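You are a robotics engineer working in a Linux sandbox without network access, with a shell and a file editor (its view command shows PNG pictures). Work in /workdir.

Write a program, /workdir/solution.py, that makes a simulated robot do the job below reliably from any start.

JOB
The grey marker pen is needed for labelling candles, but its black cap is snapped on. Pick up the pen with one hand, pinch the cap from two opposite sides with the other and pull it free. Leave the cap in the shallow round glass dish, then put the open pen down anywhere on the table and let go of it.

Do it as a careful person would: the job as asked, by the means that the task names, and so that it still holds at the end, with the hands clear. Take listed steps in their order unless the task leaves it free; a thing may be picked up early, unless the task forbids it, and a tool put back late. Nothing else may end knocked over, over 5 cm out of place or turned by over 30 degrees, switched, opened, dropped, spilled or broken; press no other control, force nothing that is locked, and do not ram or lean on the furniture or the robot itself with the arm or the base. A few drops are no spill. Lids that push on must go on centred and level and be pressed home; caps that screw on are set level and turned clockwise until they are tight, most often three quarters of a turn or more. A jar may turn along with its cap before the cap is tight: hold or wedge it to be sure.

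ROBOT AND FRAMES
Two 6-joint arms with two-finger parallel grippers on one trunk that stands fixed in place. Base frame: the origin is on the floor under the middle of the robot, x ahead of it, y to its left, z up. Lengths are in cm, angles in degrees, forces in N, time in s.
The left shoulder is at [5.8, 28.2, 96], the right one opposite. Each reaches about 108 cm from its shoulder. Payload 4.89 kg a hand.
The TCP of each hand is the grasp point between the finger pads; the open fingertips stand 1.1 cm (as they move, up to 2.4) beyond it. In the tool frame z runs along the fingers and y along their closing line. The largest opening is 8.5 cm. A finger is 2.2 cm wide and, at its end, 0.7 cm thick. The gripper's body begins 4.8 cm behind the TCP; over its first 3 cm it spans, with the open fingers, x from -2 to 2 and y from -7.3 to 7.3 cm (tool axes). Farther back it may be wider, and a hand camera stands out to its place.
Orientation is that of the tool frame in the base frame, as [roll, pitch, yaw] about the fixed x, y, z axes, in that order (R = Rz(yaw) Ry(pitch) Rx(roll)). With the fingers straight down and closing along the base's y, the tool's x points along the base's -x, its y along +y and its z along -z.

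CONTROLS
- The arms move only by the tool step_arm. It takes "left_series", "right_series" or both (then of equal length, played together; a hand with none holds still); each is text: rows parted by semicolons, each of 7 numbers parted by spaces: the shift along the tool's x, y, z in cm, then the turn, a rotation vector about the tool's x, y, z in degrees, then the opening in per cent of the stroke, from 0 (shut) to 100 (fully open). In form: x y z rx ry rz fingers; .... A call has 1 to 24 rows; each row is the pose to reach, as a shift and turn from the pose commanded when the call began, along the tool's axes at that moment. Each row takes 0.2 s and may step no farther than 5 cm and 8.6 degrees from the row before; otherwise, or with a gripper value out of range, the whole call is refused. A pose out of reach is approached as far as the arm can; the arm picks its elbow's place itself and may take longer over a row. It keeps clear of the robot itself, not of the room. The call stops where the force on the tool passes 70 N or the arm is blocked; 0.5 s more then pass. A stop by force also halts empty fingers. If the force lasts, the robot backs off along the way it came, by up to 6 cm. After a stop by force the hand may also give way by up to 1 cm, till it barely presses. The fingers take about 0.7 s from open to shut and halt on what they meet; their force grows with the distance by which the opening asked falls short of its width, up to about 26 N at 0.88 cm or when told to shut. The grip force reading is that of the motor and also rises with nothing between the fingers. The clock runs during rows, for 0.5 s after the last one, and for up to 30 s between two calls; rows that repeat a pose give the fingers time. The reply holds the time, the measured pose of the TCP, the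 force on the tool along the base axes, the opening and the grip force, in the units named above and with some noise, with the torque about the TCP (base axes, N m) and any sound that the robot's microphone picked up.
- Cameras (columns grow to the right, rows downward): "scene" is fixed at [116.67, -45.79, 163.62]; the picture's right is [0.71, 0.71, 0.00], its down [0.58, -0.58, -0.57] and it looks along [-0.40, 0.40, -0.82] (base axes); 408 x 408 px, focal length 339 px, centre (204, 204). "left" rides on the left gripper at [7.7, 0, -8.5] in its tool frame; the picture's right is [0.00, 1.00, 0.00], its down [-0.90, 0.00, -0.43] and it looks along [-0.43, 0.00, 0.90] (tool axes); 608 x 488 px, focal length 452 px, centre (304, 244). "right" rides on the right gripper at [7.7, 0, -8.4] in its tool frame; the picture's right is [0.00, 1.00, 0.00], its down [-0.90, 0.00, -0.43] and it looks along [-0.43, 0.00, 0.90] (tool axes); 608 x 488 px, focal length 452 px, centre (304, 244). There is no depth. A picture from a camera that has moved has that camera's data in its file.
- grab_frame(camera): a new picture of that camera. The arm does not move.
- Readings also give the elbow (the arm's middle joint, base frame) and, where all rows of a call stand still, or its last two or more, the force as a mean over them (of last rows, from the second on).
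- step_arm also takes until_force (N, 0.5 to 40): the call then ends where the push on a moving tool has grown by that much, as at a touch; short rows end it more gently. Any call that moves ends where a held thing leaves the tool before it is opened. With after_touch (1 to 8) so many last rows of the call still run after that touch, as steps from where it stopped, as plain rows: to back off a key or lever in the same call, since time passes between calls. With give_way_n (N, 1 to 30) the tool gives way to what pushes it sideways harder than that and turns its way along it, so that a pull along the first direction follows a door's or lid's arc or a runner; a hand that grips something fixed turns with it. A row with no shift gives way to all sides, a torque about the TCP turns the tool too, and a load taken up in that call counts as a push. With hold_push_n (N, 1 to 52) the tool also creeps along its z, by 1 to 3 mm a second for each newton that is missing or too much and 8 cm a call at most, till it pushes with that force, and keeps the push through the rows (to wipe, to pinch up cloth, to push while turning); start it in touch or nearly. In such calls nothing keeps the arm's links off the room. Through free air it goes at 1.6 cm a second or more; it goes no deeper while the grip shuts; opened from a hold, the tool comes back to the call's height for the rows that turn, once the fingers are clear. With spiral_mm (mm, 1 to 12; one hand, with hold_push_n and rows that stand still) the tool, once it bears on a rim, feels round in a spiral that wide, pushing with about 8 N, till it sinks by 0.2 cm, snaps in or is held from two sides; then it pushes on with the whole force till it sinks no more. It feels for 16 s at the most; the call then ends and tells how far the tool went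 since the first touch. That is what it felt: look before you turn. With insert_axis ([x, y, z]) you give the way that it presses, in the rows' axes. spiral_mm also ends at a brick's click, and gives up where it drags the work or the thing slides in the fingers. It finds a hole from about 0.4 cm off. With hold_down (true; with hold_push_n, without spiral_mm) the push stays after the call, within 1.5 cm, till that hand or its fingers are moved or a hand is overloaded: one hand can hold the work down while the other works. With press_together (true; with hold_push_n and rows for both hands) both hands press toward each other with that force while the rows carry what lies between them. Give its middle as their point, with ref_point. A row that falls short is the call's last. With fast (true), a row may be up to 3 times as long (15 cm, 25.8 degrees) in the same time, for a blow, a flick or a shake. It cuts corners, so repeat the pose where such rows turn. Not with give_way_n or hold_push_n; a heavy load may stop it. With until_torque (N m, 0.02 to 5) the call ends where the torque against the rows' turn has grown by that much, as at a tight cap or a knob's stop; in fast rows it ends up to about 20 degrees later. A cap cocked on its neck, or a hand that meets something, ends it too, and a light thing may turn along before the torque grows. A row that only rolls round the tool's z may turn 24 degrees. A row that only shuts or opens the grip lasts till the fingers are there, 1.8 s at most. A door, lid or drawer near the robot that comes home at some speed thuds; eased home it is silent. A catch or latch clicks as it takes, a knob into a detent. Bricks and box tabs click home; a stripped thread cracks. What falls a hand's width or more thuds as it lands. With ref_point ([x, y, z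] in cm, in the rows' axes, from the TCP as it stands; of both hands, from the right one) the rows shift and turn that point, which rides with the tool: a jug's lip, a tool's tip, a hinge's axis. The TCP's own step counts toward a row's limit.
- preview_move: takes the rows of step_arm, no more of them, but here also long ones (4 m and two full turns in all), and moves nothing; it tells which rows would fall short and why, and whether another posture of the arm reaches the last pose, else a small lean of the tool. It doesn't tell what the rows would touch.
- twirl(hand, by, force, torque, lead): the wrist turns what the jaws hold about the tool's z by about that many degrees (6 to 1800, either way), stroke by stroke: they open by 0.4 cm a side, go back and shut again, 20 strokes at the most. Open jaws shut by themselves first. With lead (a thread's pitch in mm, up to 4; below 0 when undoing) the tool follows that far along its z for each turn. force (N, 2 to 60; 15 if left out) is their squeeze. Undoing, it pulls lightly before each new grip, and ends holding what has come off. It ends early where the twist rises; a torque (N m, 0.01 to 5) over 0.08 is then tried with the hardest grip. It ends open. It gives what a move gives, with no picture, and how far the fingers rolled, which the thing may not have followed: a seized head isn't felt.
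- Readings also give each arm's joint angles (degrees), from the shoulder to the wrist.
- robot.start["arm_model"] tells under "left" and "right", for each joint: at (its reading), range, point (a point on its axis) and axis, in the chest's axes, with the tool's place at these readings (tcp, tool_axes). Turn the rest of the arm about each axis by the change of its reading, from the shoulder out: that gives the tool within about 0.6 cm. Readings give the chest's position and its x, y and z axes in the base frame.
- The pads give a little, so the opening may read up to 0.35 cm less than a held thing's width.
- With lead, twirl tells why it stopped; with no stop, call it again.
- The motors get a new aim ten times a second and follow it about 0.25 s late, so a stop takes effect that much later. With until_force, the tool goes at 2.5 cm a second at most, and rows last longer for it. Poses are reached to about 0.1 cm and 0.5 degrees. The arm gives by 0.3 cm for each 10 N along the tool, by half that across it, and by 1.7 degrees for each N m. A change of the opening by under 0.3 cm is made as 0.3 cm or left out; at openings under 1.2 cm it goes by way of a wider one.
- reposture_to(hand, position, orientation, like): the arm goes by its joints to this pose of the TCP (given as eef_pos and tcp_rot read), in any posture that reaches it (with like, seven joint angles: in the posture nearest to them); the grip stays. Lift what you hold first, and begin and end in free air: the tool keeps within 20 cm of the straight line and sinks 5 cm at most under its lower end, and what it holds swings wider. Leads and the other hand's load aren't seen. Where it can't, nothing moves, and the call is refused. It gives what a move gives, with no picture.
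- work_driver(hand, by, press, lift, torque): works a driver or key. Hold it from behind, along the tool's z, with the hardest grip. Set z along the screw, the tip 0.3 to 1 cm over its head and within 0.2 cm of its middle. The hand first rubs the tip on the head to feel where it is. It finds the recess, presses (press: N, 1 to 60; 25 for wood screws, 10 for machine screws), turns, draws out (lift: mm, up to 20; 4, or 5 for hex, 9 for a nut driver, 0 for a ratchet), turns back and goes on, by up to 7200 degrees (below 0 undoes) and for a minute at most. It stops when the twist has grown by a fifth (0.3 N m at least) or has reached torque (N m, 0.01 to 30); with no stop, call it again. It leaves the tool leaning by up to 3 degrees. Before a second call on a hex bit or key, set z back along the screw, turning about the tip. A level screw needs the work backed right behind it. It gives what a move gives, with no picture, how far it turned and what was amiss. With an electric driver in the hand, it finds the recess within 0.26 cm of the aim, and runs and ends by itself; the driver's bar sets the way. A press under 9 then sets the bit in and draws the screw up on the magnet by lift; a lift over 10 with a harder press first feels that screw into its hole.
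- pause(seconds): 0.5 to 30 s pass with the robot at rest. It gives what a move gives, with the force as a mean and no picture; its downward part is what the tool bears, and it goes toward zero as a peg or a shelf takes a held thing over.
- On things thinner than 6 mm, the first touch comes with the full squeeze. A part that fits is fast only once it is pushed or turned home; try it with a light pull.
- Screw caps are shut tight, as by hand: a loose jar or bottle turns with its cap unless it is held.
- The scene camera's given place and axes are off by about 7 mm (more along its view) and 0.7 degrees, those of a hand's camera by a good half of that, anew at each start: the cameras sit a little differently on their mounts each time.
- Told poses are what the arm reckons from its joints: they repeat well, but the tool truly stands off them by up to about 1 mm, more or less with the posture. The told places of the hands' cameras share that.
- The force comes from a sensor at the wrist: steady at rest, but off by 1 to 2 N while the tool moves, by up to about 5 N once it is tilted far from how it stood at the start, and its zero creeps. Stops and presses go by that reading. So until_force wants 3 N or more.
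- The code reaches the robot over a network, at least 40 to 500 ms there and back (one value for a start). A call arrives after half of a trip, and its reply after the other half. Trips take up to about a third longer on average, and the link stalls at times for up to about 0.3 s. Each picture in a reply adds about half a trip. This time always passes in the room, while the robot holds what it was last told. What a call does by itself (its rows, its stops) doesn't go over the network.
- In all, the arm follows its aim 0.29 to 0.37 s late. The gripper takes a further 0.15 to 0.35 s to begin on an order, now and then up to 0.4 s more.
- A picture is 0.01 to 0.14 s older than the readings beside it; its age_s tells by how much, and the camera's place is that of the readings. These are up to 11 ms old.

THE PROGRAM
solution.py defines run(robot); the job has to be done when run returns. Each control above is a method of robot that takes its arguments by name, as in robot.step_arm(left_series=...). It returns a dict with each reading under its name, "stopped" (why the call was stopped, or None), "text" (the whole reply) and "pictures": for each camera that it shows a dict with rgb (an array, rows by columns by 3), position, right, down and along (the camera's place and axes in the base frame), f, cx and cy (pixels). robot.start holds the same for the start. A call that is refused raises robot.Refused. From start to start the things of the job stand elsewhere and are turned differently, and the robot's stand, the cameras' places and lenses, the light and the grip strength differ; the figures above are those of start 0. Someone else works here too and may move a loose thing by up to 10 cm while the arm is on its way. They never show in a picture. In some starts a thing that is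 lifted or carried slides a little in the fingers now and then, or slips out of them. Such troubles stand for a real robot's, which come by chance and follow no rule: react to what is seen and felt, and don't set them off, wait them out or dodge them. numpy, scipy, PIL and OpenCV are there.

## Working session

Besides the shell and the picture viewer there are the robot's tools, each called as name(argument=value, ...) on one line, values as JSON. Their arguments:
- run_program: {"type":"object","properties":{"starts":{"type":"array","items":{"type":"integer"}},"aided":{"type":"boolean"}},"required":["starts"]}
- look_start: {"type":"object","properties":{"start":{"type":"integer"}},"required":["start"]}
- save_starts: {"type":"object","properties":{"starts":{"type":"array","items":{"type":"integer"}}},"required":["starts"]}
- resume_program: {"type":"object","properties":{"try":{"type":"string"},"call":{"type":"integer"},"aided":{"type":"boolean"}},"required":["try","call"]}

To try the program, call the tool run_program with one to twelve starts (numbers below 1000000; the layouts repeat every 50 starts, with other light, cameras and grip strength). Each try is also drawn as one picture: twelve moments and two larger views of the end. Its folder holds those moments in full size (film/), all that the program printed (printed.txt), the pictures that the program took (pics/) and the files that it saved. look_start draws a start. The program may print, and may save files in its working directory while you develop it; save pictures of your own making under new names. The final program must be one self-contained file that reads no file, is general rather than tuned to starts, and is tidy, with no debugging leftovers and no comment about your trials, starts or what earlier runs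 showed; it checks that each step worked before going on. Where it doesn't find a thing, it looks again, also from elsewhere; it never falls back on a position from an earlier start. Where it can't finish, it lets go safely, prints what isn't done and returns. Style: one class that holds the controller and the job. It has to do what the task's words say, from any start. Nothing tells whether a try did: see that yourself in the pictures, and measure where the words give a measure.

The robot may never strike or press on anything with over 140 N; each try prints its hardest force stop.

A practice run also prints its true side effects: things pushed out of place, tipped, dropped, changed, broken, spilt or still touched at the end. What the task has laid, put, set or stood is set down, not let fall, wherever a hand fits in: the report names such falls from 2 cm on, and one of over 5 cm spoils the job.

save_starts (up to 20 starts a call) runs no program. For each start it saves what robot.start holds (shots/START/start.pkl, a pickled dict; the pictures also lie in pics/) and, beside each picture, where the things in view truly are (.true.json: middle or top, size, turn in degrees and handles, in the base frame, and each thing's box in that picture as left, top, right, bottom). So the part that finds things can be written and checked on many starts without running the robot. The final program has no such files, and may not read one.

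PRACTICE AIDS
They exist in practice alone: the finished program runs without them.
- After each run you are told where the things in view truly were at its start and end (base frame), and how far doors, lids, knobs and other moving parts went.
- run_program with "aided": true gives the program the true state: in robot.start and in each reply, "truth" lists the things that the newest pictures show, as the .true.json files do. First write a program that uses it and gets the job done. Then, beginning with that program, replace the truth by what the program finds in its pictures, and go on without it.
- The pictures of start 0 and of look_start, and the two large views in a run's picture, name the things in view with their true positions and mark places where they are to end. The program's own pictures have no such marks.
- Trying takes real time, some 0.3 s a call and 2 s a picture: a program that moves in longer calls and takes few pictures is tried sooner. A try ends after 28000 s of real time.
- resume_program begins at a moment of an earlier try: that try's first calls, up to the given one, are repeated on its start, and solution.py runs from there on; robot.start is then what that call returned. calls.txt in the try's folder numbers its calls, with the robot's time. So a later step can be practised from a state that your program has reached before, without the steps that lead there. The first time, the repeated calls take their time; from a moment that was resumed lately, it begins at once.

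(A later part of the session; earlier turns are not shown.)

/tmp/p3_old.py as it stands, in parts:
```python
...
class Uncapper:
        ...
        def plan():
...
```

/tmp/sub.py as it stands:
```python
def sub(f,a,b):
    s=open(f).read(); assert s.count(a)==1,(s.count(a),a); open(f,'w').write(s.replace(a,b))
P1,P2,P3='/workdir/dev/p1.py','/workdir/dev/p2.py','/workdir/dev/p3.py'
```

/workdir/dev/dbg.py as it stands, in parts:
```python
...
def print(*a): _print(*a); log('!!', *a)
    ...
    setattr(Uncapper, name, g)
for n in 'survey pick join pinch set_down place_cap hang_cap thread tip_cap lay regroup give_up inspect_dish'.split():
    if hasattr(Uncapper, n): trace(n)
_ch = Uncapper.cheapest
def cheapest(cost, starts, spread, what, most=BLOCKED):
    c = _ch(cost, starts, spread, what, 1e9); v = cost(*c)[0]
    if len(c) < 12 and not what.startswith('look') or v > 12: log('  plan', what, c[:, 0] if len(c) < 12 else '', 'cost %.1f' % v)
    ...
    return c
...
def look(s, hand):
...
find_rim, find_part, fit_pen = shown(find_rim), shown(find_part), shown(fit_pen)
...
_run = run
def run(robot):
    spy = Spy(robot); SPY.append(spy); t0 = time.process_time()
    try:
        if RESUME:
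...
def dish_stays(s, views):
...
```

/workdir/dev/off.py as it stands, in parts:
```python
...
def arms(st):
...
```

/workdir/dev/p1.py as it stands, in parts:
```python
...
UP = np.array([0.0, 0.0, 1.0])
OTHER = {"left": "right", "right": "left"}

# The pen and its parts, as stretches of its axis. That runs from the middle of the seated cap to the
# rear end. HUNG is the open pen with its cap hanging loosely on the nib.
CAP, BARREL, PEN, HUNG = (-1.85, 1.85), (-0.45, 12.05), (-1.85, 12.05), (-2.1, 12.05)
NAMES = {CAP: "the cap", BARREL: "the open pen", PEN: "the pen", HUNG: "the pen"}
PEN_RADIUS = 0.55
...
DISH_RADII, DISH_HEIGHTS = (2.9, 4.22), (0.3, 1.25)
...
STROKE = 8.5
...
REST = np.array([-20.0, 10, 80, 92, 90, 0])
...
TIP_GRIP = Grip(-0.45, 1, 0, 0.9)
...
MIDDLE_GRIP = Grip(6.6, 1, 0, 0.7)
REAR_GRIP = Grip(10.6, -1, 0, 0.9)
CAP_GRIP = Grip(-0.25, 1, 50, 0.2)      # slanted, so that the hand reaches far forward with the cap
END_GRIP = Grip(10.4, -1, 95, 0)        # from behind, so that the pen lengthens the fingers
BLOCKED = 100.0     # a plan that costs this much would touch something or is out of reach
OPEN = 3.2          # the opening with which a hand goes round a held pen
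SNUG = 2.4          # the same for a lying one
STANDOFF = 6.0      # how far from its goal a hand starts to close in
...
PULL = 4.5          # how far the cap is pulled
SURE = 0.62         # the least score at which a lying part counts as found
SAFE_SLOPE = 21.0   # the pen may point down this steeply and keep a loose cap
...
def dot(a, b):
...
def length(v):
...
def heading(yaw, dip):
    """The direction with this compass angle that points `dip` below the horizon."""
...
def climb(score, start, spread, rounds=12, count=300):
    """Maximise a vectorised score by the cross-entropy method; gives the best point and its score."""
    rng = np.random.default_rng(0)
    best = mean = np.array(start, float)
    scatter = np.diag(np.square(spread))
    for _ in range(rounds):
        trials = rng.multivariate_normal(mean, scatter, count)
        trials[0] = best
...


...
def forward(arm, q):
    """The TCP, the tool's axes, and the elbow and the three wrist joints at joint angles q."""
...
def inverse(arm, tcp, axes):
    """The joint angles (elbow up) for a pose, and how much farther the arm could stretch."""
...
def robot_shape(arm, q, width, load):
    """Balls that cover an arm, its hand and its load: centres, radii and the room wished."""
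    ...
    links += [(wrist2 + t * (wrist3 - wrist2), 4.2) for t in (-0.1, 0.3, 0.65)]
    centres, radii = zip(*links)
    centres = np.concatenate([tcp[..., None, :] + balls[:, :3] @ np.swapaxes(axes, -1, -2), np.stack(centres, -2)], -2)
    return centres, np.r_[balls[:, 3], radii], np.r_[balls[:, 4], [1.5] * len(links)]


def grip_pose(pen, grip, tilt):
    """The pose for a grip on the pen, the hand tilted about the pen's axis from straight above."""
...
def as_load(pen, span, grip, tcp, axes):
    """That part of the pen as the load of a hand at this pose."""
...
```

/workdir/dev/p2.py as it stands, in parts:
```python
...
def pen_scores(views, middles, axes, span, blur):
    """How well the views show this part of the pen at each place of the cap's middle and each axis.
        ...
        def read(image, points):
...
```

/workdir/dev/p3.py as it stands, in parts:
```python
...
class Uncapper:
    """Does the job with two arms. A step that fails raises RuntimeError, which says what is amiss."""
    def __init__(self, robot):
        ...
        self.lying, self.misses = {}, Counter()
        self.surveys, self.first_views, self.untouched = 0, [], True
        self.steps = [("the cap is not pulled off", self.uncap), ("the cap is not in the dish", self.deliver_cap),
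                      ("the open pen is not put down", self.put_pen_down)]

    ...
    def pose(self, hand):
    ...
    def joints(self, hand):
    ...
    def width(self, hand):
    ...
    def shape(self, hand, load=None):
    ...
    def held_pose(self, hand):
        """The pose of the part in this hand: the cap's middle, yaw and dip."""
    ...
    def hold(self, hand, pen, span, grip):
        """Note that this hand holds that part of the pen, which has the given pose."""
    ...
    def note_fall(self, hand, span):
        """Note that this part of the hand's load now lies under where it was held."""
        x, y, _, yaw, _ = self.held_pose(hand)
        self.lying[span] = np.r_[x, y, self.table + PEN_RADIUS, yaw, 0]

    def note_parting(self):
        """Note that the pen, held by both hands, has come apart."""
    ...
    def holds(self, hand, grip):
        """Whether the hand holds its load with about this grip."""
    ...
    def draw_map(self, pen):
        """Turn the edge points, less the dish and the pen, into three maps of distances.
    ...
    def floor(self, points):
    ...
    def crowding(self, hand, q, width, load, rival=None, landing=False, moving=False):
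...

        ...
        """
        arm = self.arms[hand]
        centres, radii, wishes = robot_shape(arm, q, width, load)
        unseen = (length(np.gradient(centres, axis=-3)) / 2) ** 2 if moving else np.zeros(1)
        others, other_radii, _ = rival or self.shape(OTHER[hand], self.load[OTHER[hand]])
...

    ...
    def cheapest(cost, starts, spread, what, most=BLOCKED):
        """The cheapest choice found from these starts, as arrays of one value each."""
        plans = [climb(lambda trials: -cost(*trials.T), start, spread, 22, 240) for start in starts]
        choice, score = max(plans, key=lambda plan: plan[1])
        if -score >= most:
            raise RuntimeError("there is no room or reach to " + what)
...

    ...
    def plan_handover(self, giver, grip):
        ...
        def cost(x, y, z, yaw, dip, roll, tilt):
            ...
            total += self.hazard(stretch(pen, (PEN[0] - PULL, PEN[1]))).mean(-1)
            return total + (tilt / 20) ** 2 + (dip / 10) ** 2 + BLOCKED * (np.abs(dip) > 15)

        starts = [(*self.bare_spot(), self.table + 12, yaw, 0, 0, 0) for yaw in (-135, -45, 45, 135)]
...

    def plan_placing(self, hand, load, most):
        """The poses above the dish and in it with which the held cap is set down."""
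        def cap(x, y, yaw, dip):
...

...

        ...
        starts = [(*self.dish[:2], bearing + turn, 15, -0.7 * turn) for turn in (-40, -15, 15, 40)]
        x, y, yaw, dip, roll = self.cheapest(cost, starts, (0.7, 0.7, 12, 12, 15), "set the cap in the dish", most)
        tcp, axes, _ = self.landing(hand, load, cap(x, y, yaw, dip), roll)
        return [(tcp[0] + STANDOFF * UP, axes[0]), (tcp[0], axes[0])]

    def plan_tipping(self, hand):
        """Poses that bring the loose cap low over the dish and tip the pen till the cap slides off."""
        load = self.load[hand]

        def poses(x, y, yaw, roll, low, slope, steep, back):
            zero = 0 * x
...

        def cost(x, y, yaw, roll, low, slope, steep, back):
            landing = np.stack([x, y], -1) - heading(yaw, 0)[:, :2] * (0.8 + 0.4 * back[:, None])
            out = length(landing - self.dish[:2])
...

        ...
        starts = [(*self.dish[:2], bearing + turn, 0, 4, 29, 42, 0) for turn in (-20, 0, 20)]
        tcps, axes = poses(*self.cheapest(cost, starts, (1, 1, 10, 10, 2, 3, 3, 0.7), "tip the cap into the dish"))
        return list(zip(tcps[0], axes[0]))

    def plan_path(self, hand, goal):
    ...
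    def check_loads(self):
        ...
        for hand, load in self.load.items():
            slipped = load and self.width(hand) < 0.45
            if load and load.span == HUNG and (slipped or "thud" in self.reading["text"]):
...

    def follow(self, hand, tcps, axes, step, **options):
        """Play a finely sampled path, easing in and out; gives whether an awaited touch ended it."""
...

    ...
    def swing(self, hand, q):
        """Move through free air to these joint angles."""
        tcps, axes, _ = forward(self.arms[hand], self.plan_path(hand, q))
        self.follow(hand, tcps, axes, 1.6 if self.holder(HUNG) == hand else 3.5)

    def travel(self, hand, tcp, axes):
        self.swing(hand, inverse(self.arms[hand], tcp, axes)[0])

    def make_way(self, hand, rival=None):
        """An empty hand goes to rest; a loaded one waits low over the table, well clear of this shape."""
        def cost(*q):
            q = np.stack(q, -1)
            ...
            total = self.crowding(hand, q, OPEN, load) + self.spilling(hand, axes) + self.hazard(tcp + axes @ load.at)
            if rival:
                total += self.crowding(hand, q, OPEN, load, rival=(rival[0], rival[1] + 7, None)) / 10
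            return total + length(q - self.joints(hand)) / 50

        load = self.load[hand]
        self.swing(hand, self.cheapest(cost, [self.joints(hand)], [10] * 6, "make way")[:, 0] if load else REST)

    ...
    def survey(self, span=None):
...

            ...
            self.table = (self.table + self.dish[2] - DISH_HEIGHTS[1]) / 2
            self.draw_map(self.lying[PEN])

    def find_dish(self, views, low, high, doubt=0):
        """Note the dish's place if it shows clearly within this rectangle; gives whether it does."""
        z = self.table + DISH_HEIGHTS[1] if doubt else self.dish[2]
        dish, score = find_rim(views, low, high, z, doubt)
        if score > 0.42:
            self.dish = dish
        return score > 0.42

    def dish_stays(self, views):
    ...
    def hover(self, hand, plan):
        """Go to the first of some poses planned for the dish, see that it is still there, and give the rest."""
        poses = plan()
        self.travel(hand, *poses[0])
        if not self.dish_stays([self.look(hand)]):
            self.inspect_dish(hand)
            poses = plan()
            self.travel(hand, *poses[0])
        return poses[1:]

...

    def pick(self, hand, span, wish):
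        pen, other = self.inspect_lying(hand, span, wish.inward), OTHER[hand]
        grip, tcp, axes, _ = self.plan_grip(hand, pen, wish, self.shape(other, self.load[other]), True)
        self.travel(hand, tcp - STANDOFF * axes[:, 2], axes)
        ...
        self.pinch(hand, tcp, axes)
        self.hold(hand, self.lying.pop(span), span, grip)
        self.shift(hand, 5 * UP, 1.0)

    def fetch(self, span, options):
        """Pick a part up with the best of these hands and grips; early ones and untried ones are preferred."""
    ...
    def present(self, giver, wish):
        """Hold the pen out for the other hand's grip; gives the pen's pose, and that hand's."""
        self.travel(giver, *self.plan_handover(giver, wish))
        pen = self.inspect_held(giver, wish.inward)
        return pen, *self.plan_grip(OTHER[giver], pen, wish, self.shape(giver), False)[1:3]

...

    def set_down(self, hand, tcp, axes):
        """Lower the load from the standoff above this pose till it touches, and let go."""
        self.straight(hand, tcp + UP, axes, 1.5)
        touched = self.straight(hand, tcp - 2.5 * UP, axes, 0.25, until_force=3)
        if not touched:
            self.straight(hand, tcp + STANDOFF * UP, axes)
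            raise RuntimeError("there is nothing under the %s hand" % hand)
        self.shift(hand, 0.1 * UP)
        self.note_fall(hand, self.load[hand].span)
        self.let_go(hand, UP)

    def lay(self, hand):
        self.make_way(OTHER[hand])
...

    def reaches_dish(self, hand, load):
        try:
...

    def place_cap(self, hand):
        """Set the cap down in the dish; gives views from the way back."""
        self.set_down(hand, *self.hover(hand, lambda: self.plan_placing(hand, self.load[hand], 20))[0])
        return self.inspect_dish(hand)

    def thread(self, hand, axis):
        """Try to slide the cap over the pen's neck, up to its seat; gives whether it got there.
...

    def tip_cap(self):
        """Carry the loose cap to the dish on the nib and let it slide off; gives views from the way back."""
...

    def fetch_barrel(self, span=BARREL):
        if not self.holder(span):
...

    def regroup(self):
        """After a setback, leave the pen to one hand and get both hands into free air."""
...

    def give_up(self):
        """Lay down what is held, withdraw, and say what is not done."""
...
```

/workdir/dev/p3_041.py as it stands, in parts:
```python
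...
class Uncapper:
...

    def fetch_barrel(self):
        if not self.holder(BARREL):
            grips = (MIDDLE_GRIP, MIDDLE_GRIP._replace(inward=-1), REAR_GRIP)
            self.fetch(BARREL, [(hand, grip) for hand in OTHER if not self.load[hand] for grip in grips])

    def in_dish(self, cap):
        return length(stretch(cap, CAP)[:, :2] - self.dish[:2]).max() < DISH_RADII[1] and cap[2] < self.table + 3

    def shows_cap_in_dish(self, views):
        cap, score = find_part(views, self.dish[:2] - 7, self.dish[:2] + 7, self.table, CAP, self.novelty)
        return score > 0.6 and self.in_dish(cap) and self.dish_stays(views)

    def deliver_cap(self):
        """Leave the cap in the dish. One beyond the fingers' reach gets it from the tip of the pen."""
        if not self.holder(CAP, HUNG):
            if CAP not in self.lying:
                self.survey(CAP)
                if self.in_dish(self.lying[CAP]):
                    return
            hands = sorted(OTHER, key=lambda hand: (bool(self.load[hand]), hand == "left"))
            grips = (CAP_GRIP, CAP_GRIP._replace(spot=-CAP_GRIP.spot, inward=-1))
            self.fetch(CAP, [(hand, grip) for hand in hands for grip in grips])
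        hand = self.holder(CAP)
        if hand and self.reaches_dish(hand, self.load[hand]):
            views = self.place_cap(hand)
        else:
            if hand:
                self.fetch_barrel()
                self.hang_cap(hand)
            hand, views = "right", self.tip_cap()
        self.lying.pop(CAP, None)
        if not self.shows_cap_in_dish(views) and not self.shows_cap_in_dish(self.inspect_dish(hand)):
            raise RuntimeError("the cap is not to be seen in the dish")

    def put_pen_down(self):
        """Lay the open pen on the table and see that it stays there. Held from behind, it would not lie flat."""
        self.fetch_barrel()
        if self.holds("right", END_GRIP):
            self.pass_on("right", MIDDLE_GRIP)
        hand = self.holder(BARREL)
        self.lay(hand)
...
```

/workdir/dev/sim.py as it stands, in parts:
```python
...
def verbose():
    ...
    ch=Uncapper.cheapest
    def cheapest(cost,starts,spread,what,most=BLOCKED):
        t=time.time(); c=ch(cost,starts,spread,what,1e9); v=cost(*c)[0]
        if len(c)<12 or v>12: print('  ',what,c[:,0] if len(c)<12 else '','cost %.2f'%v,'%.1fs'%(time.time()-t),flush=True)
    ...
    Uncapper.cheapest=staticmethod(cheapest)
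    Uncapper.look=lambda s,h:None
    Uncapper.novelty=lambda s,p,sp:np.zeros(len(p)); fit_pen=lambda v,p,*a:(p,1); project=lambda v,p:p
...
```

```bash
cd /workdir && cat > /tmp/e7.py <<'E'
exec(open('/tmp/sub.py').read())
sub(P1,'''    centres, radii = zip(*links)
''','''    links += [(elbow + t * (arm.base - elbow) + out * across, radius)
              for t, out, radius in ((0, 1, 7), (0, 14.5, 9.5), (0.25, 14, 7.5), (0.5, 14, 7.5))]
    centres, radii = zip(*links)
''')
sub(P1,'''    rng = np.random.default_rng(0)
''','')
sub(P1,'''trials = rng.multivariate''','''trials = CHANCE.multivariate''')
sub(P1,'''OTHER = {"left": "right", "right": "left"}
''','''OTHER = {"left": "right", "right": "left"}
CHANCE = np.random.default_rng(0)
''')
sub(P3,'''        self.surveys, self.first_views, self.untouched = 0, [], True
''','''        self.surveys, self.first_views, self.untouched = 0, [], True
        self.bringer, self.near = "right", True
''')
sub(P3,'''        self.lying[span] = np.r_[x, y, self.table + PEN_RADIUS, yaw, 0]
''','''        for part in (CAP, BARREL) if span == HUNG else (span,):
            self.lying[part] = np.r_[x, y, self.table + PEN_RADIUS, yaw, 0]
''')
s=open(P3).read(); i=s.index('            slipped = load and'); j=s.index('    def follow(')
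s=s[:i]+'''            if load and self.width(hand) < 0.45:
                self.note_fall(hand, load.span)
                self.load[hand] = None
                raise RuntimeError("%s has slipped from the %s hand" % (NAMES[load.span], hand))
            if load and load.span == HUNG and "thud" in self.reading["text"]:
                self.note_fall(hand, CAP)
                load.span = BARREL
                raise RuntimeError("the cap has fallen off the nib")

'''+s[j:]
i=s.index('    def give_up(self)'); j=s.index('\n\ndef run(robot)')
s=s[:i]+'''    def unload(self):
        """Lay down what is held and withdraw both arms."""
        for hand in 3 * list(OTHER):
            with contextlib.suppress(RuntimeError, self.robot.Refused):
                self.regroup()
                if self.load[hand]:
                    self.lay(hand)
                self.swing(hand, REST)

    def work(self):
        """Take the steps in turn. After a setback, go on from how things then are; if it recurs, with empty hands."""
        setbacks = Counter()
        while self.steps:
            try:
                self.regroup()
                self.steps[0][1]()
                self.steps.pop(0)
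            except (RuntimeError, self.robot.Refused) as setback:
                print("Setback: %s." % setback)
                setbacks[str(setback)] += 1
                if sum(setbacks.values()) + 2 * self.surveys > PATIENCE:
                    self.unload()
                    print("Not done: " + "; ".join(lack for lack, _ in self.steps) + ".")
                    return
                if setbacks[str(setback)] % 3 == 0:
                    self.unload()
'''+s[j:]
i=s.index('    def set_down(self'); j=s.index('    def lay(self')
s=s[:i]+'''    def set_down(self, hand, tcp, axes):
        """Lower the load from the standoff above this pose till it touches, as far as the arm has room, and let go."""
        lower = tcp - UP * np.arange(0, 2.6, 0.25)[:, None]
        costs = self.crowding(hand, inverse(self.arms[hand], lower, axes)[0], 1.0, None, landing=True)
        self.straight(hand, tcp + UP, axes, 1.5)
        if self.straight(hand, lower[np.argmax(np.r_[costs[2:], BLOCKED] >= BLOCKED)], axes, 0.25, until_force=3):
            self.shift(hand, 0.1 * UP)
        self.note_fall(hand, self.load[hand].span)
        self.let_go(hand, UP)

'''+s[j:]
i=s.index('    def reaches_dish(self'); j=s.index('    def thread(self')
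s=s[:i]+'''    def place_cap(self, hand):
        """Set the cap down in the dish; gives views from the way back."""
        self.set_down(hand, *self.hover(hand, self.plan_placing)[0])
        return self.inspect_dish(hand)

'''+s[j:]
i=s.index('    def tip_cap(self'); j=s.index('    def fetch_barrel(self')
s=s[:i]+'''    def tip_cap(self, hand):
        """Carry the loose cap to the dish on the nib and let it slide off; gives views from the way back."""
        self.regrip(hand, END_GRIP)
        for tcp, axes in self.hover(hand, self.plan_tipping):
            self.straight(hand, tcp, axes, 0.8)
        self.load[hand].span = BARREL
        back, views = heading(*self.held_pose(hand)[3:]), []
        for way in (4 * back, 3 * back + 2 * UP):
            self.shift(hand, way)
            views.append(self.look(hand))
        return views

    def shows_parting(self, hand):
        """Whether the camera of the hand that has pulled at the cap shows the open pen left behind."""
        view, scores = self.look(hand), []
        for holder, span in ((OTHER[hand], BARREL), (hand, PEN)):
            pen = self.held_pose(holder)[None]
            scores.append(pen_scores([view], pen[:, :3], heading(*pen[:, 3:].T), span, 0.25)[0])
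        return scores[0] > scores[1]

    # The job -----------------------------------------------------------------------------------

    def choose_way(self):
        """Choose the hand that brings the cap to the dish: in its fingers if they reach, else on the pen's tip."""
        level = np.zeros(5)
        for self.near, span, grip, plan in ((True, CAP, CAP_GRIP, self.plan_placing),
                                            (False, HUNG, END_GRIP, self.plan_tipping)):
            load = as_load(level, span, grip, *grip_pose(level, grip, 0))
            cost, self.bringer = min((self.dish_cost(plan, hand, load), hand) for hand in OTHER)
            if cost < EASY:
                return

    def uncap(self):
        """Pick the pen up, pinch the cap with the other hand and pull it free."""
        if self.holder(CAP, BARREL) or BARREL in self.lying:
            return
        if not self.holder(PEN) and PEN not in self.lying:
            self.survey(PEN)
        puller = self.bringer if self.near else OTHER[self.bringer]
        holder = OTHER[puller]
        if not self.holder(PEN):
            options = [(holder, REAR_GRIP), (puller, TIP_GRIP), (puller, REAR_GRIP), (holder, TIP_GRIP)]
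            options.insert(1 if self.untouched else 0, (holder, MIDDLE_GRIP._replace(inward=-1)))
            self.fetch(PEN, options + [(puller, MIDDLE_GRIP)])
        if self.near:
            if not self.holds(holder, MIDDLE_GRIP):
                self.regrip(holder, REAR_GRIP)
            self.join(holder, CAP_GRIP)
        else:
            self.regrip(puller, TIP_GRIP)
            self.join(puller, END_GRIP)
        self.shift(puller, -PULL * heading(*self.held_pose(puller)[3:]), 0.4)
        if self.holder(PEN) and not self.shows_parting(puller):
            self.let_go(holder)
            raise RuntimeError("the cap has not come off")
        self.note_parting()

'''+s[j:]
i=s.index('    def fetch_barrel(self'); j=s.index('    def regroup(self')
s=s[:i]+'''    def fetch_barrel(self):
        if not self.holder(BARREL):
            grips = (MIDDLE_GRIP, MIDDLE_GRIP._replace(inward=-1), REAR_GRIP)
            self.fetch(BARREL, [(hand, grip) for hand in OTHER if not self.load[hand] for grip in grips])

    def fetch_cap(self):
        """Pick the cap up. To go over the nib, its mouth must point away from the hand."""
        hands = sorted(OTHER, key=lambda hand: (bool(self.load[hand]), hand != self.bringer))
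        second = CAP_GRIP._replace(spot=-CAP_GRIP.spot, inward=-1) if self.near else TIP_GRIP
        self.fetch(CAP, [(hand, grip) for hand in hands for grip in (CAP_GRIP, second)])

    def in_dish(self, cap):
        return length(cap[:2] - self.dish[:2]) < DISH_RADII[1] - 0.7 and cap[2] < self.table + 3

    def shows_cap_in_dish(self, views):
        cap, score = find_part(views, self.dish[:2] - 6, self.dish[:2] + 6, self.floor(self.dish), CAP, self.novelty)
        return score > SURE and self.in_dish(cap) and self.dish_stays(views)

    def deliver_cap(self):
        """Leave the cap in the dish. One beyond the fingers' reach gets it from the tip of the pen."""
        if not self.holder(CAP, HUNG):
            if CAP not in self.lying:
                self.survey(CAP)
                if self.in_dish(self.lying[CAP]):
                    return
            self.fetch_cap()
        hand = self.holder(CAP)
        if hand and self.near and self.dish_cost(self.plan_placing, hand, self.load[hand]) < 2 * EASY:
            views = self.place_cap(hand)
        else:
            if hand:
                self.fetch_barrel()
                self.hang_cap(hand)
            hand = self.bringer
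            views = self.tip_cap(hand)
        self.lying.pop(CAP, None)
        if not self.shows_cap_in_dish(views) and not self.shows_cap_in_dish(self.inspect_dish(hand)):
            raise RuntimeError("the cap is not to be seen in the dish")

    def put_pen_down(self):
        """Lay the open pen on the table and see that it stays there. Held from behind, it would not lie flat."""
        self.fetch_barrel()
        if self.holds(self.holder(BARREL), END_GRIP):
            self.pass_on(self.holder(BARREL), MIDDLE_GRIP)
        hand = self.holder(BARREL)
        self.lay(hand)
        inward = np.sign(dot(heading(*self.lying[BARREL][3:]), self.pose(hand)[1][:, 0]))
        if self.inspect_lying(hand, BARREL, int(inward))[2] > self.table + 1.5:
            raise RuntimeError("the open pen does not lie on the table")
        self.swing(hand, REST)

'''+s[j:]
open(P3,'w').write(s)
sub(P1,'''OPEN = 3.2 ''','''EASY = 14.0         # one that costs less leaves room to spare
PATIENCE = 36       # how many setbacks are borne; a survey counts as two
OPEN = 3.2 ''')
sub(P3,'''    def plan_placing(self, hand, load, most):
        """The poses above the dish and in it with which the held cap is set down."""''','''    def plan_placing(self, hand, load):
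        """The poses above the dish and in it with which the held cap is set down, and their cost."""''')
sub(P3,'''        x, y, yaw, dip, roll = self.cheapest(cost, starts, (0.7, 0.7, 12, 12, 15), "set the cap in the dish", most)
        tcp, axes, _ = self.landing(hand, load, cap(x, y, yaw, dip), roll)
        return [(tcp[0] + STANDOFF * UP, axes[0]), (tcp[0], axes[0])]
''','''        best = self.cheapest(cost, starts, (0.7, 0.7, 12, 12, 15), "set the cap in the dish")
        tcp, axes, _ = self.landing(hand, load, cap(*best[:4]), best[4])
        return [(tcp[0] + STANDOFF * UP, axes[0]), (tcp[0], axes[0])], cost(*best)[0]
''')
sub(P3,'''    def plan_tipping(self, hand):
        """Poses that bring the loose cap low over the dish and tip the pen till the cap slides off."""
        load = self.load[hand]

''','''    def plan_tipping(self, hand, load):
        """Poses that bring the loose cap low over the dish and tip the pen till it slides off, and their cost."""
''')
sub(P3,'''(0.8 + 0.4 * back[:, None])''','''1.6''')
sub(P3,'''        tcps, axes = poses(*self.cheapest(cost, starts, (1, 1, 10, 10, 2, 3, 3, 0.7), "tip the cap into the dish"))
        return list(zip(tcps[0], axes[0]))
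''','''        best = self.cheapest(cost, starts, (1, 1, 10, 10, 2, 3, 3, 0.7), "tip the cap into the dish")
        tcps, axes = poses(*best)
        return list(zip(tcps[0], axes[0])), cost(*best)[0]

    @staticmethod
    def dish_cost(plan, hand, load):
        try:
            return plan(hand, load)[1]
        except RuntimeError:
            return BLOCKED
''')
sub(P3,'''    def cheapest(cost, starts, spread, what, most=BLOCKED):''','''    def cheapest(cost, starts, spread, what, rounds=22, count=240):''')
sub(P3,'''start, spread, 22, 240) for''','''start, spread, rounds, count) for''')
sub(P3,'''if -score >= most:''','''if -score >= BLOCKED:''')
sub(P3,'''        poses = plan()
        self.travel(hand, *poses[0])
        if not self.dish_stays([self.look(hand)]):
            self.inspect_dish(hand)
            poses = plan()
''','''        poses, _ = plan(hand, self.load[hand])
        self.travel(hand, *poses[0])
        if not self.dish_stays([self.look(hand)]):
            self.inspect_dish(hand)
            poses, _ = plan(hand, self.load[hand])
''')
sub(P3,'''            return total + (tilt / 20) ** 2 + (dip / 10) ** 2 + BLOCKED * (np.abs(dip) > 15)
''','''            total += 0.25 * (z - self.table - 4 * np.sin(np.radians(dip)))
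            return total + (tilt / 20) ** 2 + (dip / 16) ** 2 + BLOCKED * (np.abs(dip) > SAFE_SLOPE - 4)
''')
sub(P3,'''        """Move through free air to these joint angles."""
        tcps, axes, _ = forward(self.arms[hand], self.plan_path(hand, q))
        self.follow(hand, tcps, axes, 1.6 if self.holder(HUNG) == hand else 3.5)
''','''        """Move through free air to these joint angles."""
        if length(q - self.joints(hand)) > 1:
            tcps, axes, _ = forward(self.arms[hand], self.plan_path(hand, q))
            self.follow(hand, tcps, axes, 1.6 if self.holder(HUNG) == hand else 3.5)
''')
sub(P3,'''    def make_way(self, hand, rival=None):
        """An empty hand goes to rest; a loaded one waits low over the table, well clear of this shape."""
''','''    def make_way(self, hand, goal=None):
        """An empty hand goes to rest; a loaded one waits low over the table, well clear of the other's goal."""
''')
sub(P3,'''            if rival:
                total += self.crowding(hand, q, OPEN, load, rival=(rival[0], rival[1] + 7, None)) / 10
            return total + length(q - self.joints(hand)) / 50

        load = self.load[hand]
''','''            if goal:
                centres, radii, _ = robot_shape(other, inverse(other, *goal)[0], STROKE, self.load[OTHER[hand]])
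                total += self.crowding(hand, q, OPEN, load, rival=(centres, radii + 7, None)) / 10
            return total + length(q - self.joints(hand)) / 50

        load, other = self.load[hand], self.arms[OTHER[hand]]
''')
sub(P3,'''        arm = self.arms[hand]
        self.make_way(OTHER[hand], robot_shape(arm, inverse(arm, tcp, axes)[0], STROKE, None))
''','''        self.make_way(OTHER[hand], (tcp, axes))
''')
sub(P3,'''        self.travel(giver, *self.plan_handover(giver, wish))
''','''        goal = self.plan_handover(giver, wish)
        self.make_way(OTHER[giver], goal)
        self.travel(giver, *goal)
''')
sub(P3,'''        self.hold(hand, self.lying.pop(span), span, grip)
''','''        self.hold(hand, self.lying.pop(span), span, grip)
        if span == CAP and BARREL in self.lying:
            self.straight(hand, self.pose(hand)[0] - 2.6 * heading(*pen[3:]), None, 0.5, until_force=3)
''')
sub(P3,'''    def pick(self, hand, span, wish):
''','''    def pick(self, hand, span, wish):
        """Pick up a lying part. A cap is first drawn off the nib, in case it has stayed on that."""
''')
sub(P3,'''            self.draw_map(self.lying[PEN])
''','''            self.draw_map(self.lying[PEN])
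        if not any(self.load.values()):
            self.choose_way()
''')
sub(P3,'''        if score > 0.42:
            self.dish = dish
        return score > 0.42
''','''        found = score > (0.32 if len(views) > 8 else 0.42)
        if found:
            self.dish = dish
        return found
''')
D='/workdir/dev/dbg.py'; S='/workdir/dev/sim.py'
sub(D,"what, most=BLOCKED):\n    c = _ch(cost, starts, spread, what, 1e9); v = cost(*c)[0]","what, rounds=22, count=240):\n    c = max([climb(lambda t: -cost(*t.T), s, spread, rounds, count) for s in starts], key=lambda p: p[1])[0][:, None]; v = cost(*c)[0]; most = BLOCKED")
sub(S,"what,most=BLOCKED):\n        t=time.time(); c=ch(cost,starts,spread,what,1e9);","what,rounds=22,count=240):\n        most=BLOCKED; t=time.time(); c=max([climb(lambda t: -cost(*t.T), s, spread, rounds, count) for s in starts], key=lambda p: p[1])[0][:, None];")
sub(S,"Uncapper.look=lambda s,h:None","Uncapper.look=lambda s,h:None; Uncapper.shows_parting=lambda s,h:True")
sub(D,"lay regroup give_up inspect_dish","lay unload inspect_dish")
sub('/tmp/t9.py',"    try:\n","    try:\n        u.choose_way(); print(u.near,u.bringer)\n")
E
python3 /tmp/e7.py; python3 /tmp/t9.py 042_start2 042_start6 041_start24 2>&1 | grep -v "take hold\|look closely" | cut -c1-130
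```

```text
042_start2 [106.1   -3.2   77.25]
   set the cap in the dish [100.51  -3.68 -43.58  27.66  38.85] cost 153.71 1.2s
   set the cap in the dish [101.35  -2.73  78.72  51.18 -46.92] cost 130.31 1.2s
   tip the cap into the dish [107.42  -3.76  -3.43 -19.83   3.24  31.85  44.05   0.01] cost 12.60 1.7s
   tip the cap into the dish [110.9   -3.22   1.84  17.09  12.28  34.49  45.48   0.52] cost 296.23 1.7s
False left
   pass the pen [ 78.68   3.02  82.55  67.42  -4.28 -63.28  17.3 ] cost 11.61 2.2s
   pass the pen [  86.97   12.83   87.16 -218.66  -16.98  -26.46    1.36] cost 11.82 2.2s
   tip the cap into the dish [107.42  -3.76  -3.61 -19.37   3.24  31.96  44.05   0.01] cost 11.97 1.8s
   pass the pen [ 82.68  -3.39  86.46 127.62 -16.98  -2.62  -1.67] cost 14.15 2.3s
   lay the open pen down [77.75  8.55 90.   -0.   -3.01] cost 2.47 1.1s
042_start6 [120.5   -2.2   77.25]
   set the cap in the dish [108.6    9.53 -52.34  10.5   22.91] cost 399.71 1.3s
   set the cap in the dish [106.27  -3.16  73.47  46.75 -67.1 ] cost 519.68 1.2s
   tip the cap into the dish [118.77  -0.34 -32.77  25.52   2.87  31.2   40.52   1.55] cost 141.85 1.7s
   tip the cap into the dish [119.13  -1.86   8.66  10.98   5.18  33.06  41.05   1.47] cost 34.92 1.7s
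False right
   pass the pen [ 90.31  26.65  79.38 -77.78  -8.95  61.29 -11.95] cost 8.68 2.2s
   pass the pen [  95.72   21.05   85.86 -135.09  -17.     25.7    -4.62] cost 10.20 2.4s
   tip the cap into the dish [119.12  -1.87   8.56  11.1    5.06  33.04  41.08   1.5 ] cost 33.99 1.7s
   pass the pen [ 95.32  24.9   85.71 223.47 -16.99  11.46  11.48] cost 12.61 2.5s
   lay the open pen down [ 90.23  29.18 -92.3    0.     0.  ] cost 1.29 1.2s
041_start24 [110.   -29.9   77.25]
   set the cap in the dish [ 83.39 -17.15 -10.82  15.18  51.51] cost 996.22 1.4s
   set the cap in the dish [109.2  -31.09 -71.1   58.08  65.59] cost 5.57 1.5s
True right
   pass the pen [ 88.15  10.36  79.11  41.1    0.64 -29.29   0.96] cost 7.53 2.5s
   set the cap in the dish [109.85 -30.56  26.86  13.72 -20.76] cost 5.88 1.6s
   set the cap in the dish [109.85 -30.56  26.86  13.72 -20.76] cost 5.88 1.6s
   lay the open pen down [85.75 10.42 90.   -0.   -0.  ] cost 1.52 1.1s
```

```bash
cd /workdir; ls; ls dev; wc -l dev/p1.py dev/p2.py dev/p3.py dev/dbg.py; cat dev/mk.sh; cat dev/p1.py
```

```text
dev
log.txt
pics
runs
shots
solution.py
start0
010_start0.pkl
010_start18.pkl
010_start4.pkl
010_start7.pkl
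base.py
c_011_start1.pkl
c_011_start10.pkl
c_011_start12.pkl
c_011_start14.pkl
c_011_start15.pkl
c_011_start3.pkl
c_011_start5.pkl
c_011_start8.pkl
c_012_start1.pkl
c_012_start10.pkl
c_012_start17.pkl
c_012_start8.pkl
c_013_start0.pkl
c_013_start13.pkl
cal.pkl
dbg.py
e1.py
e2.py
e3.py
e4.py
e5.py
evfit.py
fits.py
lg.sh
lg2.sh
mk.sh
mont.py
off.py
p1.py
p2.py
p2_034.py
p2_041.py
p3.py
p3_019.py
p3_034.py
p3_041.py
sim.py
sum.sh
vis.py
x.py
  233 dev/p1.py
  386 dev/p2.py
  880 dev/p3.py
  119 dev/dbg.py
 1618 total
cd /workdir; cat dev/p1.py dev/p2.py dev/p3.py $1 > solution.py; python3 -c "import ast;ast.parse(open('solution.py').read())"
"""Uncap the marker pen, leave its cap in the glass dish and lay the open pen on the table.

Lengths are in cm, angles in degrees, places in the base frame.
"""
import contextlib
import itertools
from collections import Counter, namedtuple
from types import SimpleNamespace

import cv2
import numpy as np
from scipy import ndimage
from scipy.optimize import least_squares
from scipy.spatial import cKDTree
from scipy.spatial.transform import Rotation

UP = np.array([0.0, 0.0, 1.0])
OTHER = {"left": "right", "right": "left"}
CHANCE = np.random.default_rng(0)

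# The pen and its parts, as stretches of its axis. That runs from the middle of the seated cap to the
# rear end. HUNG is the open pen with its cap hanging loosely on the nib.
CAP, BARREL, PEN, HUNG = (-1.85, 1.85), (-0.45, 12.05), (-1.85, 12.05), (-2.1, 12.05)
NAMES = {CAP: "the cap", BARREL: "the open pen", PEN: "the pen", HUNG: "the pen"}
PEN_RADIUS = 0.55
NECK = 0.9          # where the nib comes out of the neck
# The dish: the radii of its flat bottom and its rim, and their heights over the table.
DISH_RADII, DISH_HEIGHTS = (2.9, 4.22), (0.3, 1.25)
HEIGHTS = np.arange(0.5, 14, 0.6)   # how high over the table a part of the pen may lie
WICK = 16.5         # any tall vessel is taken to hold a wick this high, for the cameras may miss one

# The arm's links, the joints that move, and the hand camera's place and axes in the tool frame.
UPPER_ARM, FOREARM, WRIST_OFFSET, WRIST, TOOL = 42.5, 39.2, 13.4, 10.0, 24.2
JOINTS = [0, 1, 3, 4, 5, 6]
STROKE = 8.5
CAMERA_AT = np.array([7.68, 0.0, -8.46])
CAMERA_AXES = Rotation.from_euler("zy", [90, -25.49], degrees=True).as_matrix()

# Postures with the hand high over the table: at rest, and two arcs along which the base joint
# sweeps the camera by the given step while the arm alternates between two postures.
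REST = np.array([-20.0, 10, 80, 92, 90, 0])
ARCS = ((5.0, (25, 51, 77, 90, 0), (32, 39, 72, 90, 0)), (-3.7, (28, 60, 119, 90, 168), (35, 50, 116, 90, 168)))

# The mapped part of the room, and the size of the map's cells.
MAP_LOW, MAP_HIGH, CELL = np.array([55.0, -75, 70]), np.array([140.0, 65, 112]), 0.5

# A grip: its spot on the pen's axis, the way along the axis that the hand leans toward and has its
# camera on, that lean from the upright, and how far the fingertips pass the axis.
Grip = namedtuple("Grip", "spot inward lean depth")
TIP_GRIP = Grip(-0.45, 1, 0, 0.9)
FRONT_GRIP = Grip(3.4, 1, 30, 0.7)
MIDDLE_GRIP = Grip(6.6, 1, 0, 0.7)
REAR_GRIP = Grip(10.6, -1, 0, 0.9)
CAP_GRIP = Grip(-0.25, 1, 50, 0.2)      # slanted, so that the hand reaches far forward with the cap
END_GRIP = Grip(10.4, -1, 95, 0)        # from behind, so that the pen lengthens the fingers

BLOCKED = 100.0     # a plan that costs this much would touch something or is out of reach
EASY = 14.0         # one that costs less leaves room to spare
PATIENCE = 36       # how many setbacks are borne; a survey counts as two
OPEN = 3.2          # the opening with which a hand goes round a held pen
SNUG = 2.4          # the same for a lying one
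STANDOFF = 6.0      # how far from its goal a hand starts to close in
NEAR, FAR = 11, 32  # how far the fingertips stay from a thing for a close look and for a wide one
PULL = 4.5          # how far the cap is pulled
SURE = 0.62         # the least score at which a lying part counts as found
SAFE_SLOPE = 21.0   # the pen may point down this steeply and keep a loose cap


# ---------------------------------------------------------------------------------------------
# Geometry

def dot(a, b):
    return (a * b).sum(-1)


def length(v):
    return np.linalg.norm(v, axis=-1)


def unit(v):
    return v / length(v)[..., None]


def apply(axes, v):
    return (axes @ v[..., None])[..., 0]


def heading(yaw, dip):
    """The direction with this compass angle that points `dip` below the horizon."""
    yaw, dip = np.broadcast_arrays(np.radians(yaw), np.radians(dip))
    return np.stack([np.cos(yaw) * np.cos(dip), np.sin(yaw) * np.cos(dip), -np.sin(dip)], -1)


def yaw_dip(direction):
    x, y, z = np.moveaxis(direction, -1, 0)
    return np.degrees(np.arctan2(y, x)), np.degrees(np.arctan2(-z, np.hypot(x, y)))


def turned(order, *angles):
    """Rotation matrices from turns about the named axes, each taken in the frame left by the last."""
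    angles = np.stack(np.broadcast_arrays(*angles), -1)
    flat = Rotation.from_euler(order, angles.reshape(-1, len(order)), degrees=True).as_matrix()
    return flat.reshape(angles.shape[:-1] + (3, 3))


def lattice(low, high, step):
    return np.stack(np.meshgrid(*[np.arange(a, b, step) for a, b in zip(low, high)], indexing="ij"), -1)


def climb(score, start, spread, rounds=12, count=300):
    """Maximise a vectorised score by the cross-entropy method; gives the best point and its score."""
    best = mean = np.array(start, float)
    scatter = np.diag(np.square(spread))
    for _ in range(rounds):
        trials = CHANCE.multivariate_normal(mean, scatter, count)
        trials[0] = best
        scores = score(trials)
        elite = trials[np.argsort(-scores)[:count // 10]]
        offsets = elite - mean
        best, mean = elite[0], elite.mean(0)
        scatter = 0.85 * offsets.T @ offsets / len(elite) + 0.15 * scatter
    return best, scores.max()


# ---------------------------------------------------------------------------------------------
# Kinematics and the robot's shape

def forward(arm, q):
    """The TCP, the tool's axes, and the elbow and the three wrist joints at joint angles q."""
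    bearing = heading(arm.side * q[..., 0], 0)
    across = np.cross(UP, bearing)
    q = np.radians(q)[..., None]

    def link(angle):
        return bearing * np.sin(angle) + UP * np.cos(angle)

    bend = q[..., 1, :] + q[..., 2, :]
    neck = link(bend - q[..., 3, :] + np.pi / 2)
    elbow = arm.base + UPPER_ARM * link(q[..., 1, :])
    wrist1 = elbow + FOREARM * link(bend)
    wrist2 = wrist1 + arm.side * WRIST_OFFSET * across
    wrist3 = wrist2 + WRIST * neck
    z = np.sin(q[..., 4, :]) * np.cross(across, neck) + arm.side * np.cos(q[..., 4, :]) * across
    x = -np.cos(q[..., 5, :]) * neck - arm.side * np.sin(q[..., 5, :]) * np.cross(z, neck)
    return wrist3 + TOOL * z, np.stack([x, np.cross(z, x), z], -1), (elbow, wrist1, wrist2, wrist3)


def inverse(arm, tcp, axes):
    """The joint angles (elbow up) for a pose, and how much farther the arm could stretch."""
    x, z = axes[..., 0], axes[..., 2]
    wrist3 = tcp - TOOL * z - arm.base
    swing = np.arcsin(np.clip(arm.side * WRIST_OFFSET / length(wrist3[..., :2]), -1, 1))
    yaw = np.arctan2(wrist3[..., 1], wrist3[..., 0]) - swing
    bearing = heading(np.degrees(yaw), 0)
    across = np.cross(UP, bearing)
    neck = unit(np.cross(z, across))
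    out, up = dot(wrist3 - WRIST * neck, bearing), (wrist3 - WRIST * neck)[..., 2]
    span = np.hypot(out, up)
    elbow = np.arccos(np.clip((span ** 2 - UPPER_ARM ** 2 - FOREARM ** 2) / (2 * UPPER_ARM * FOREARM), -1, 1))
    shoulder = np.arctan2(out, up) - np.arctan2(FOREARM * np.sin(elbow), UPPER_ARM + FOREARM * np.cos(elbow))
    pitch = shoulder + elbow + np.pi / 2 - np.arctan2(dot(neck, bearing), neck[..., 2])
    sway = np.arccos(np.clip(arm.side * dot(z, across), -1, 1))
    roll = np.arctan2(-arm.side * dot(x, np.cross(z, neck)), -dot(x, neck))
    q = np.degrees(np.stack([arm.side * yaw, shoulder, elbow, pitch, sway, roll], -1))
    return q, UPPER_ARM + FOREARM - span


def fingertip(width):
    """How far the fingertips stand beyond the TCP at this opening."""
    return np.sqrt(5.7 ** 2 - (width / 2 - 0.55) ** 2) - 3.26


def tool_shape(width, load):
    """Balls that cover a hand and its load: x, y, z in the tool frame, radius, and the room wished."""
    y, z = width / 2, fingertip(width)
    finger = [(x, y + 0.35, z - back, 0.4, 0.5) for x in (-0.7, 0.7) for back in (0.4, 1.4, 2.4)]
    finger += [(0, y + 0.95, z - 3.0, 1.1, 0.7), (0, y + 1.6, z - 4.8, 1.6, 1.0),
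               (0, y / 2 + 1.0, z / 2 - 6.1, 2.1, 1.0), (0, 0.7 * y + 3.7, 1.3 * z - 7.8, 1.5, 1.0),
               (0, 0.15 * y + 5.5, 1.8 * z - 10.6, 1.5, 1.2)]
    body = [(0, 0, -back, 4.2, 1.5) for back in (10, 13.5, 17, 20.5, 23.5, 26.2)]
    body += [(-3.2, 0, -9.7, 2.9, 1.5), (4.8, 0, -11, 2.4, 1.5), (8.3, 1, -9.7, 2.5, 1.5), (8.3, -1, -9.7, 2.5, 1.5)]
    if load:
        first, last = load.span[0] + 0.4, load.span[1] - 0.4
        steps = np.linspace(first, last, 2 + int((last - first) / 1.3))
        body += [(*(load.at + t * load.axis), PEN_RADIUS, 0.8) for t in steps]
    return np.concatenate([finger, np.multiply(finger, [1, -1, 1, 1, 1]), body])


def robot_shape(arm, q, width, load):
    """Balls that cover an arm, its hand and its load: centres, radii and the room wished."""
    tcp, axes, (elbow, wrist1, wrist2, wrist3) = forward(arm, q)
    balls = tool_shape(width, load)
    fore, across = unit(wrist1 - elbow), unit(wrist2 - wrist1)
    links = [(wrist1 - back * fore, 4.1) for back in (13, 17, 21, 25, 29)]
    links += [(wrist1 - back * fore - 0.5 * across, 6.1) for back in (-2.3, 2.1, 6.5)]
    links += [(wrist1 + out * across, 4.2) for out in (6, 9.5)]
    links += [(wrist2 + t * (wrist3 - wrist2), 4.2) for t in (-0.1, 0.3, 0.65)]
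    links += [(elbow + t * (arm.base - elbow) + out * across, radius)
              for t, out, radius in ((0, 1, 7), (0, 14.5, 9.5), (0.25, 14, 7.5), (0.5, 14, 7.5))]
    centres, radii = zip(*links)
    centres = np.concatenate([tcp[..., None, :] + balls[:, :3] @ np.swapaxes(axes, -1, -2), np.stack(centres, -2)], -2)
    return centres, np.r_[balls[:, 3], radii], np.r_[balls[:, 4], [1.5] * len(links)]


def grip_pose(pen, grip, tilt):
    """The pose for a grip on the pen, the hand tilted about the pen's axis from straight above."""
    axis = heading(pen[..., 3], pen[..., 4])
    axes = turned("ZY", *yaw_dip(axis * np.asarray(grip.inward)[..., None])) @ turned("XY", 180 + tilt, grip.lean)
    back = np.asarray(fingertip(2 * PEN_RADIUS) - grip.depth)
    return pen[..., :3] + axis * np.asarray(grip.spot)[..., None] - back[..., None] * axes[..., 2], axes


def carry_pose(load, pen, roll):
    """The pose of the hand that brings its load to this pose; at roll 0 the hand is above it."""
    side = np.array([0.0, 1, 0]) * np.sign(load.axis[0] + load.axis[2])
    side = unit(side - load.axis * dot(side, load.axis))
    axes = turned("ZYX", pen[..., 3], pen[..., 4], 180 + roll) @ np.array([load.axis, side, np.cross(load.axis, side)])
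    return pen[..., :3] - apply(axes, load.at), axes


def as_load(pen, span, grip, tcp, axes):
    """That part of the pen as the load of a hand at this pose."""
    return SimpleNamespace(at=(pen[:3] - tcp) @ axes, axis=heading(*pen[3:]) @ axes, span=span, grip=grip)


def stretch(pen, span):
    """Points along a part of the pen at this pose (the cap's middle, yaw and dip)."""
    return pen[..., None, :3] + heading(pen[..., 3:4], pen[..., 4:5]) * np.linspace(*span, 15)[:, None]


def departure(pen, other, span):
    """How far apart two poses of a part are, at its worst point."""
    return length(stretch(pen, span) - stretch(other, span)).max()
```

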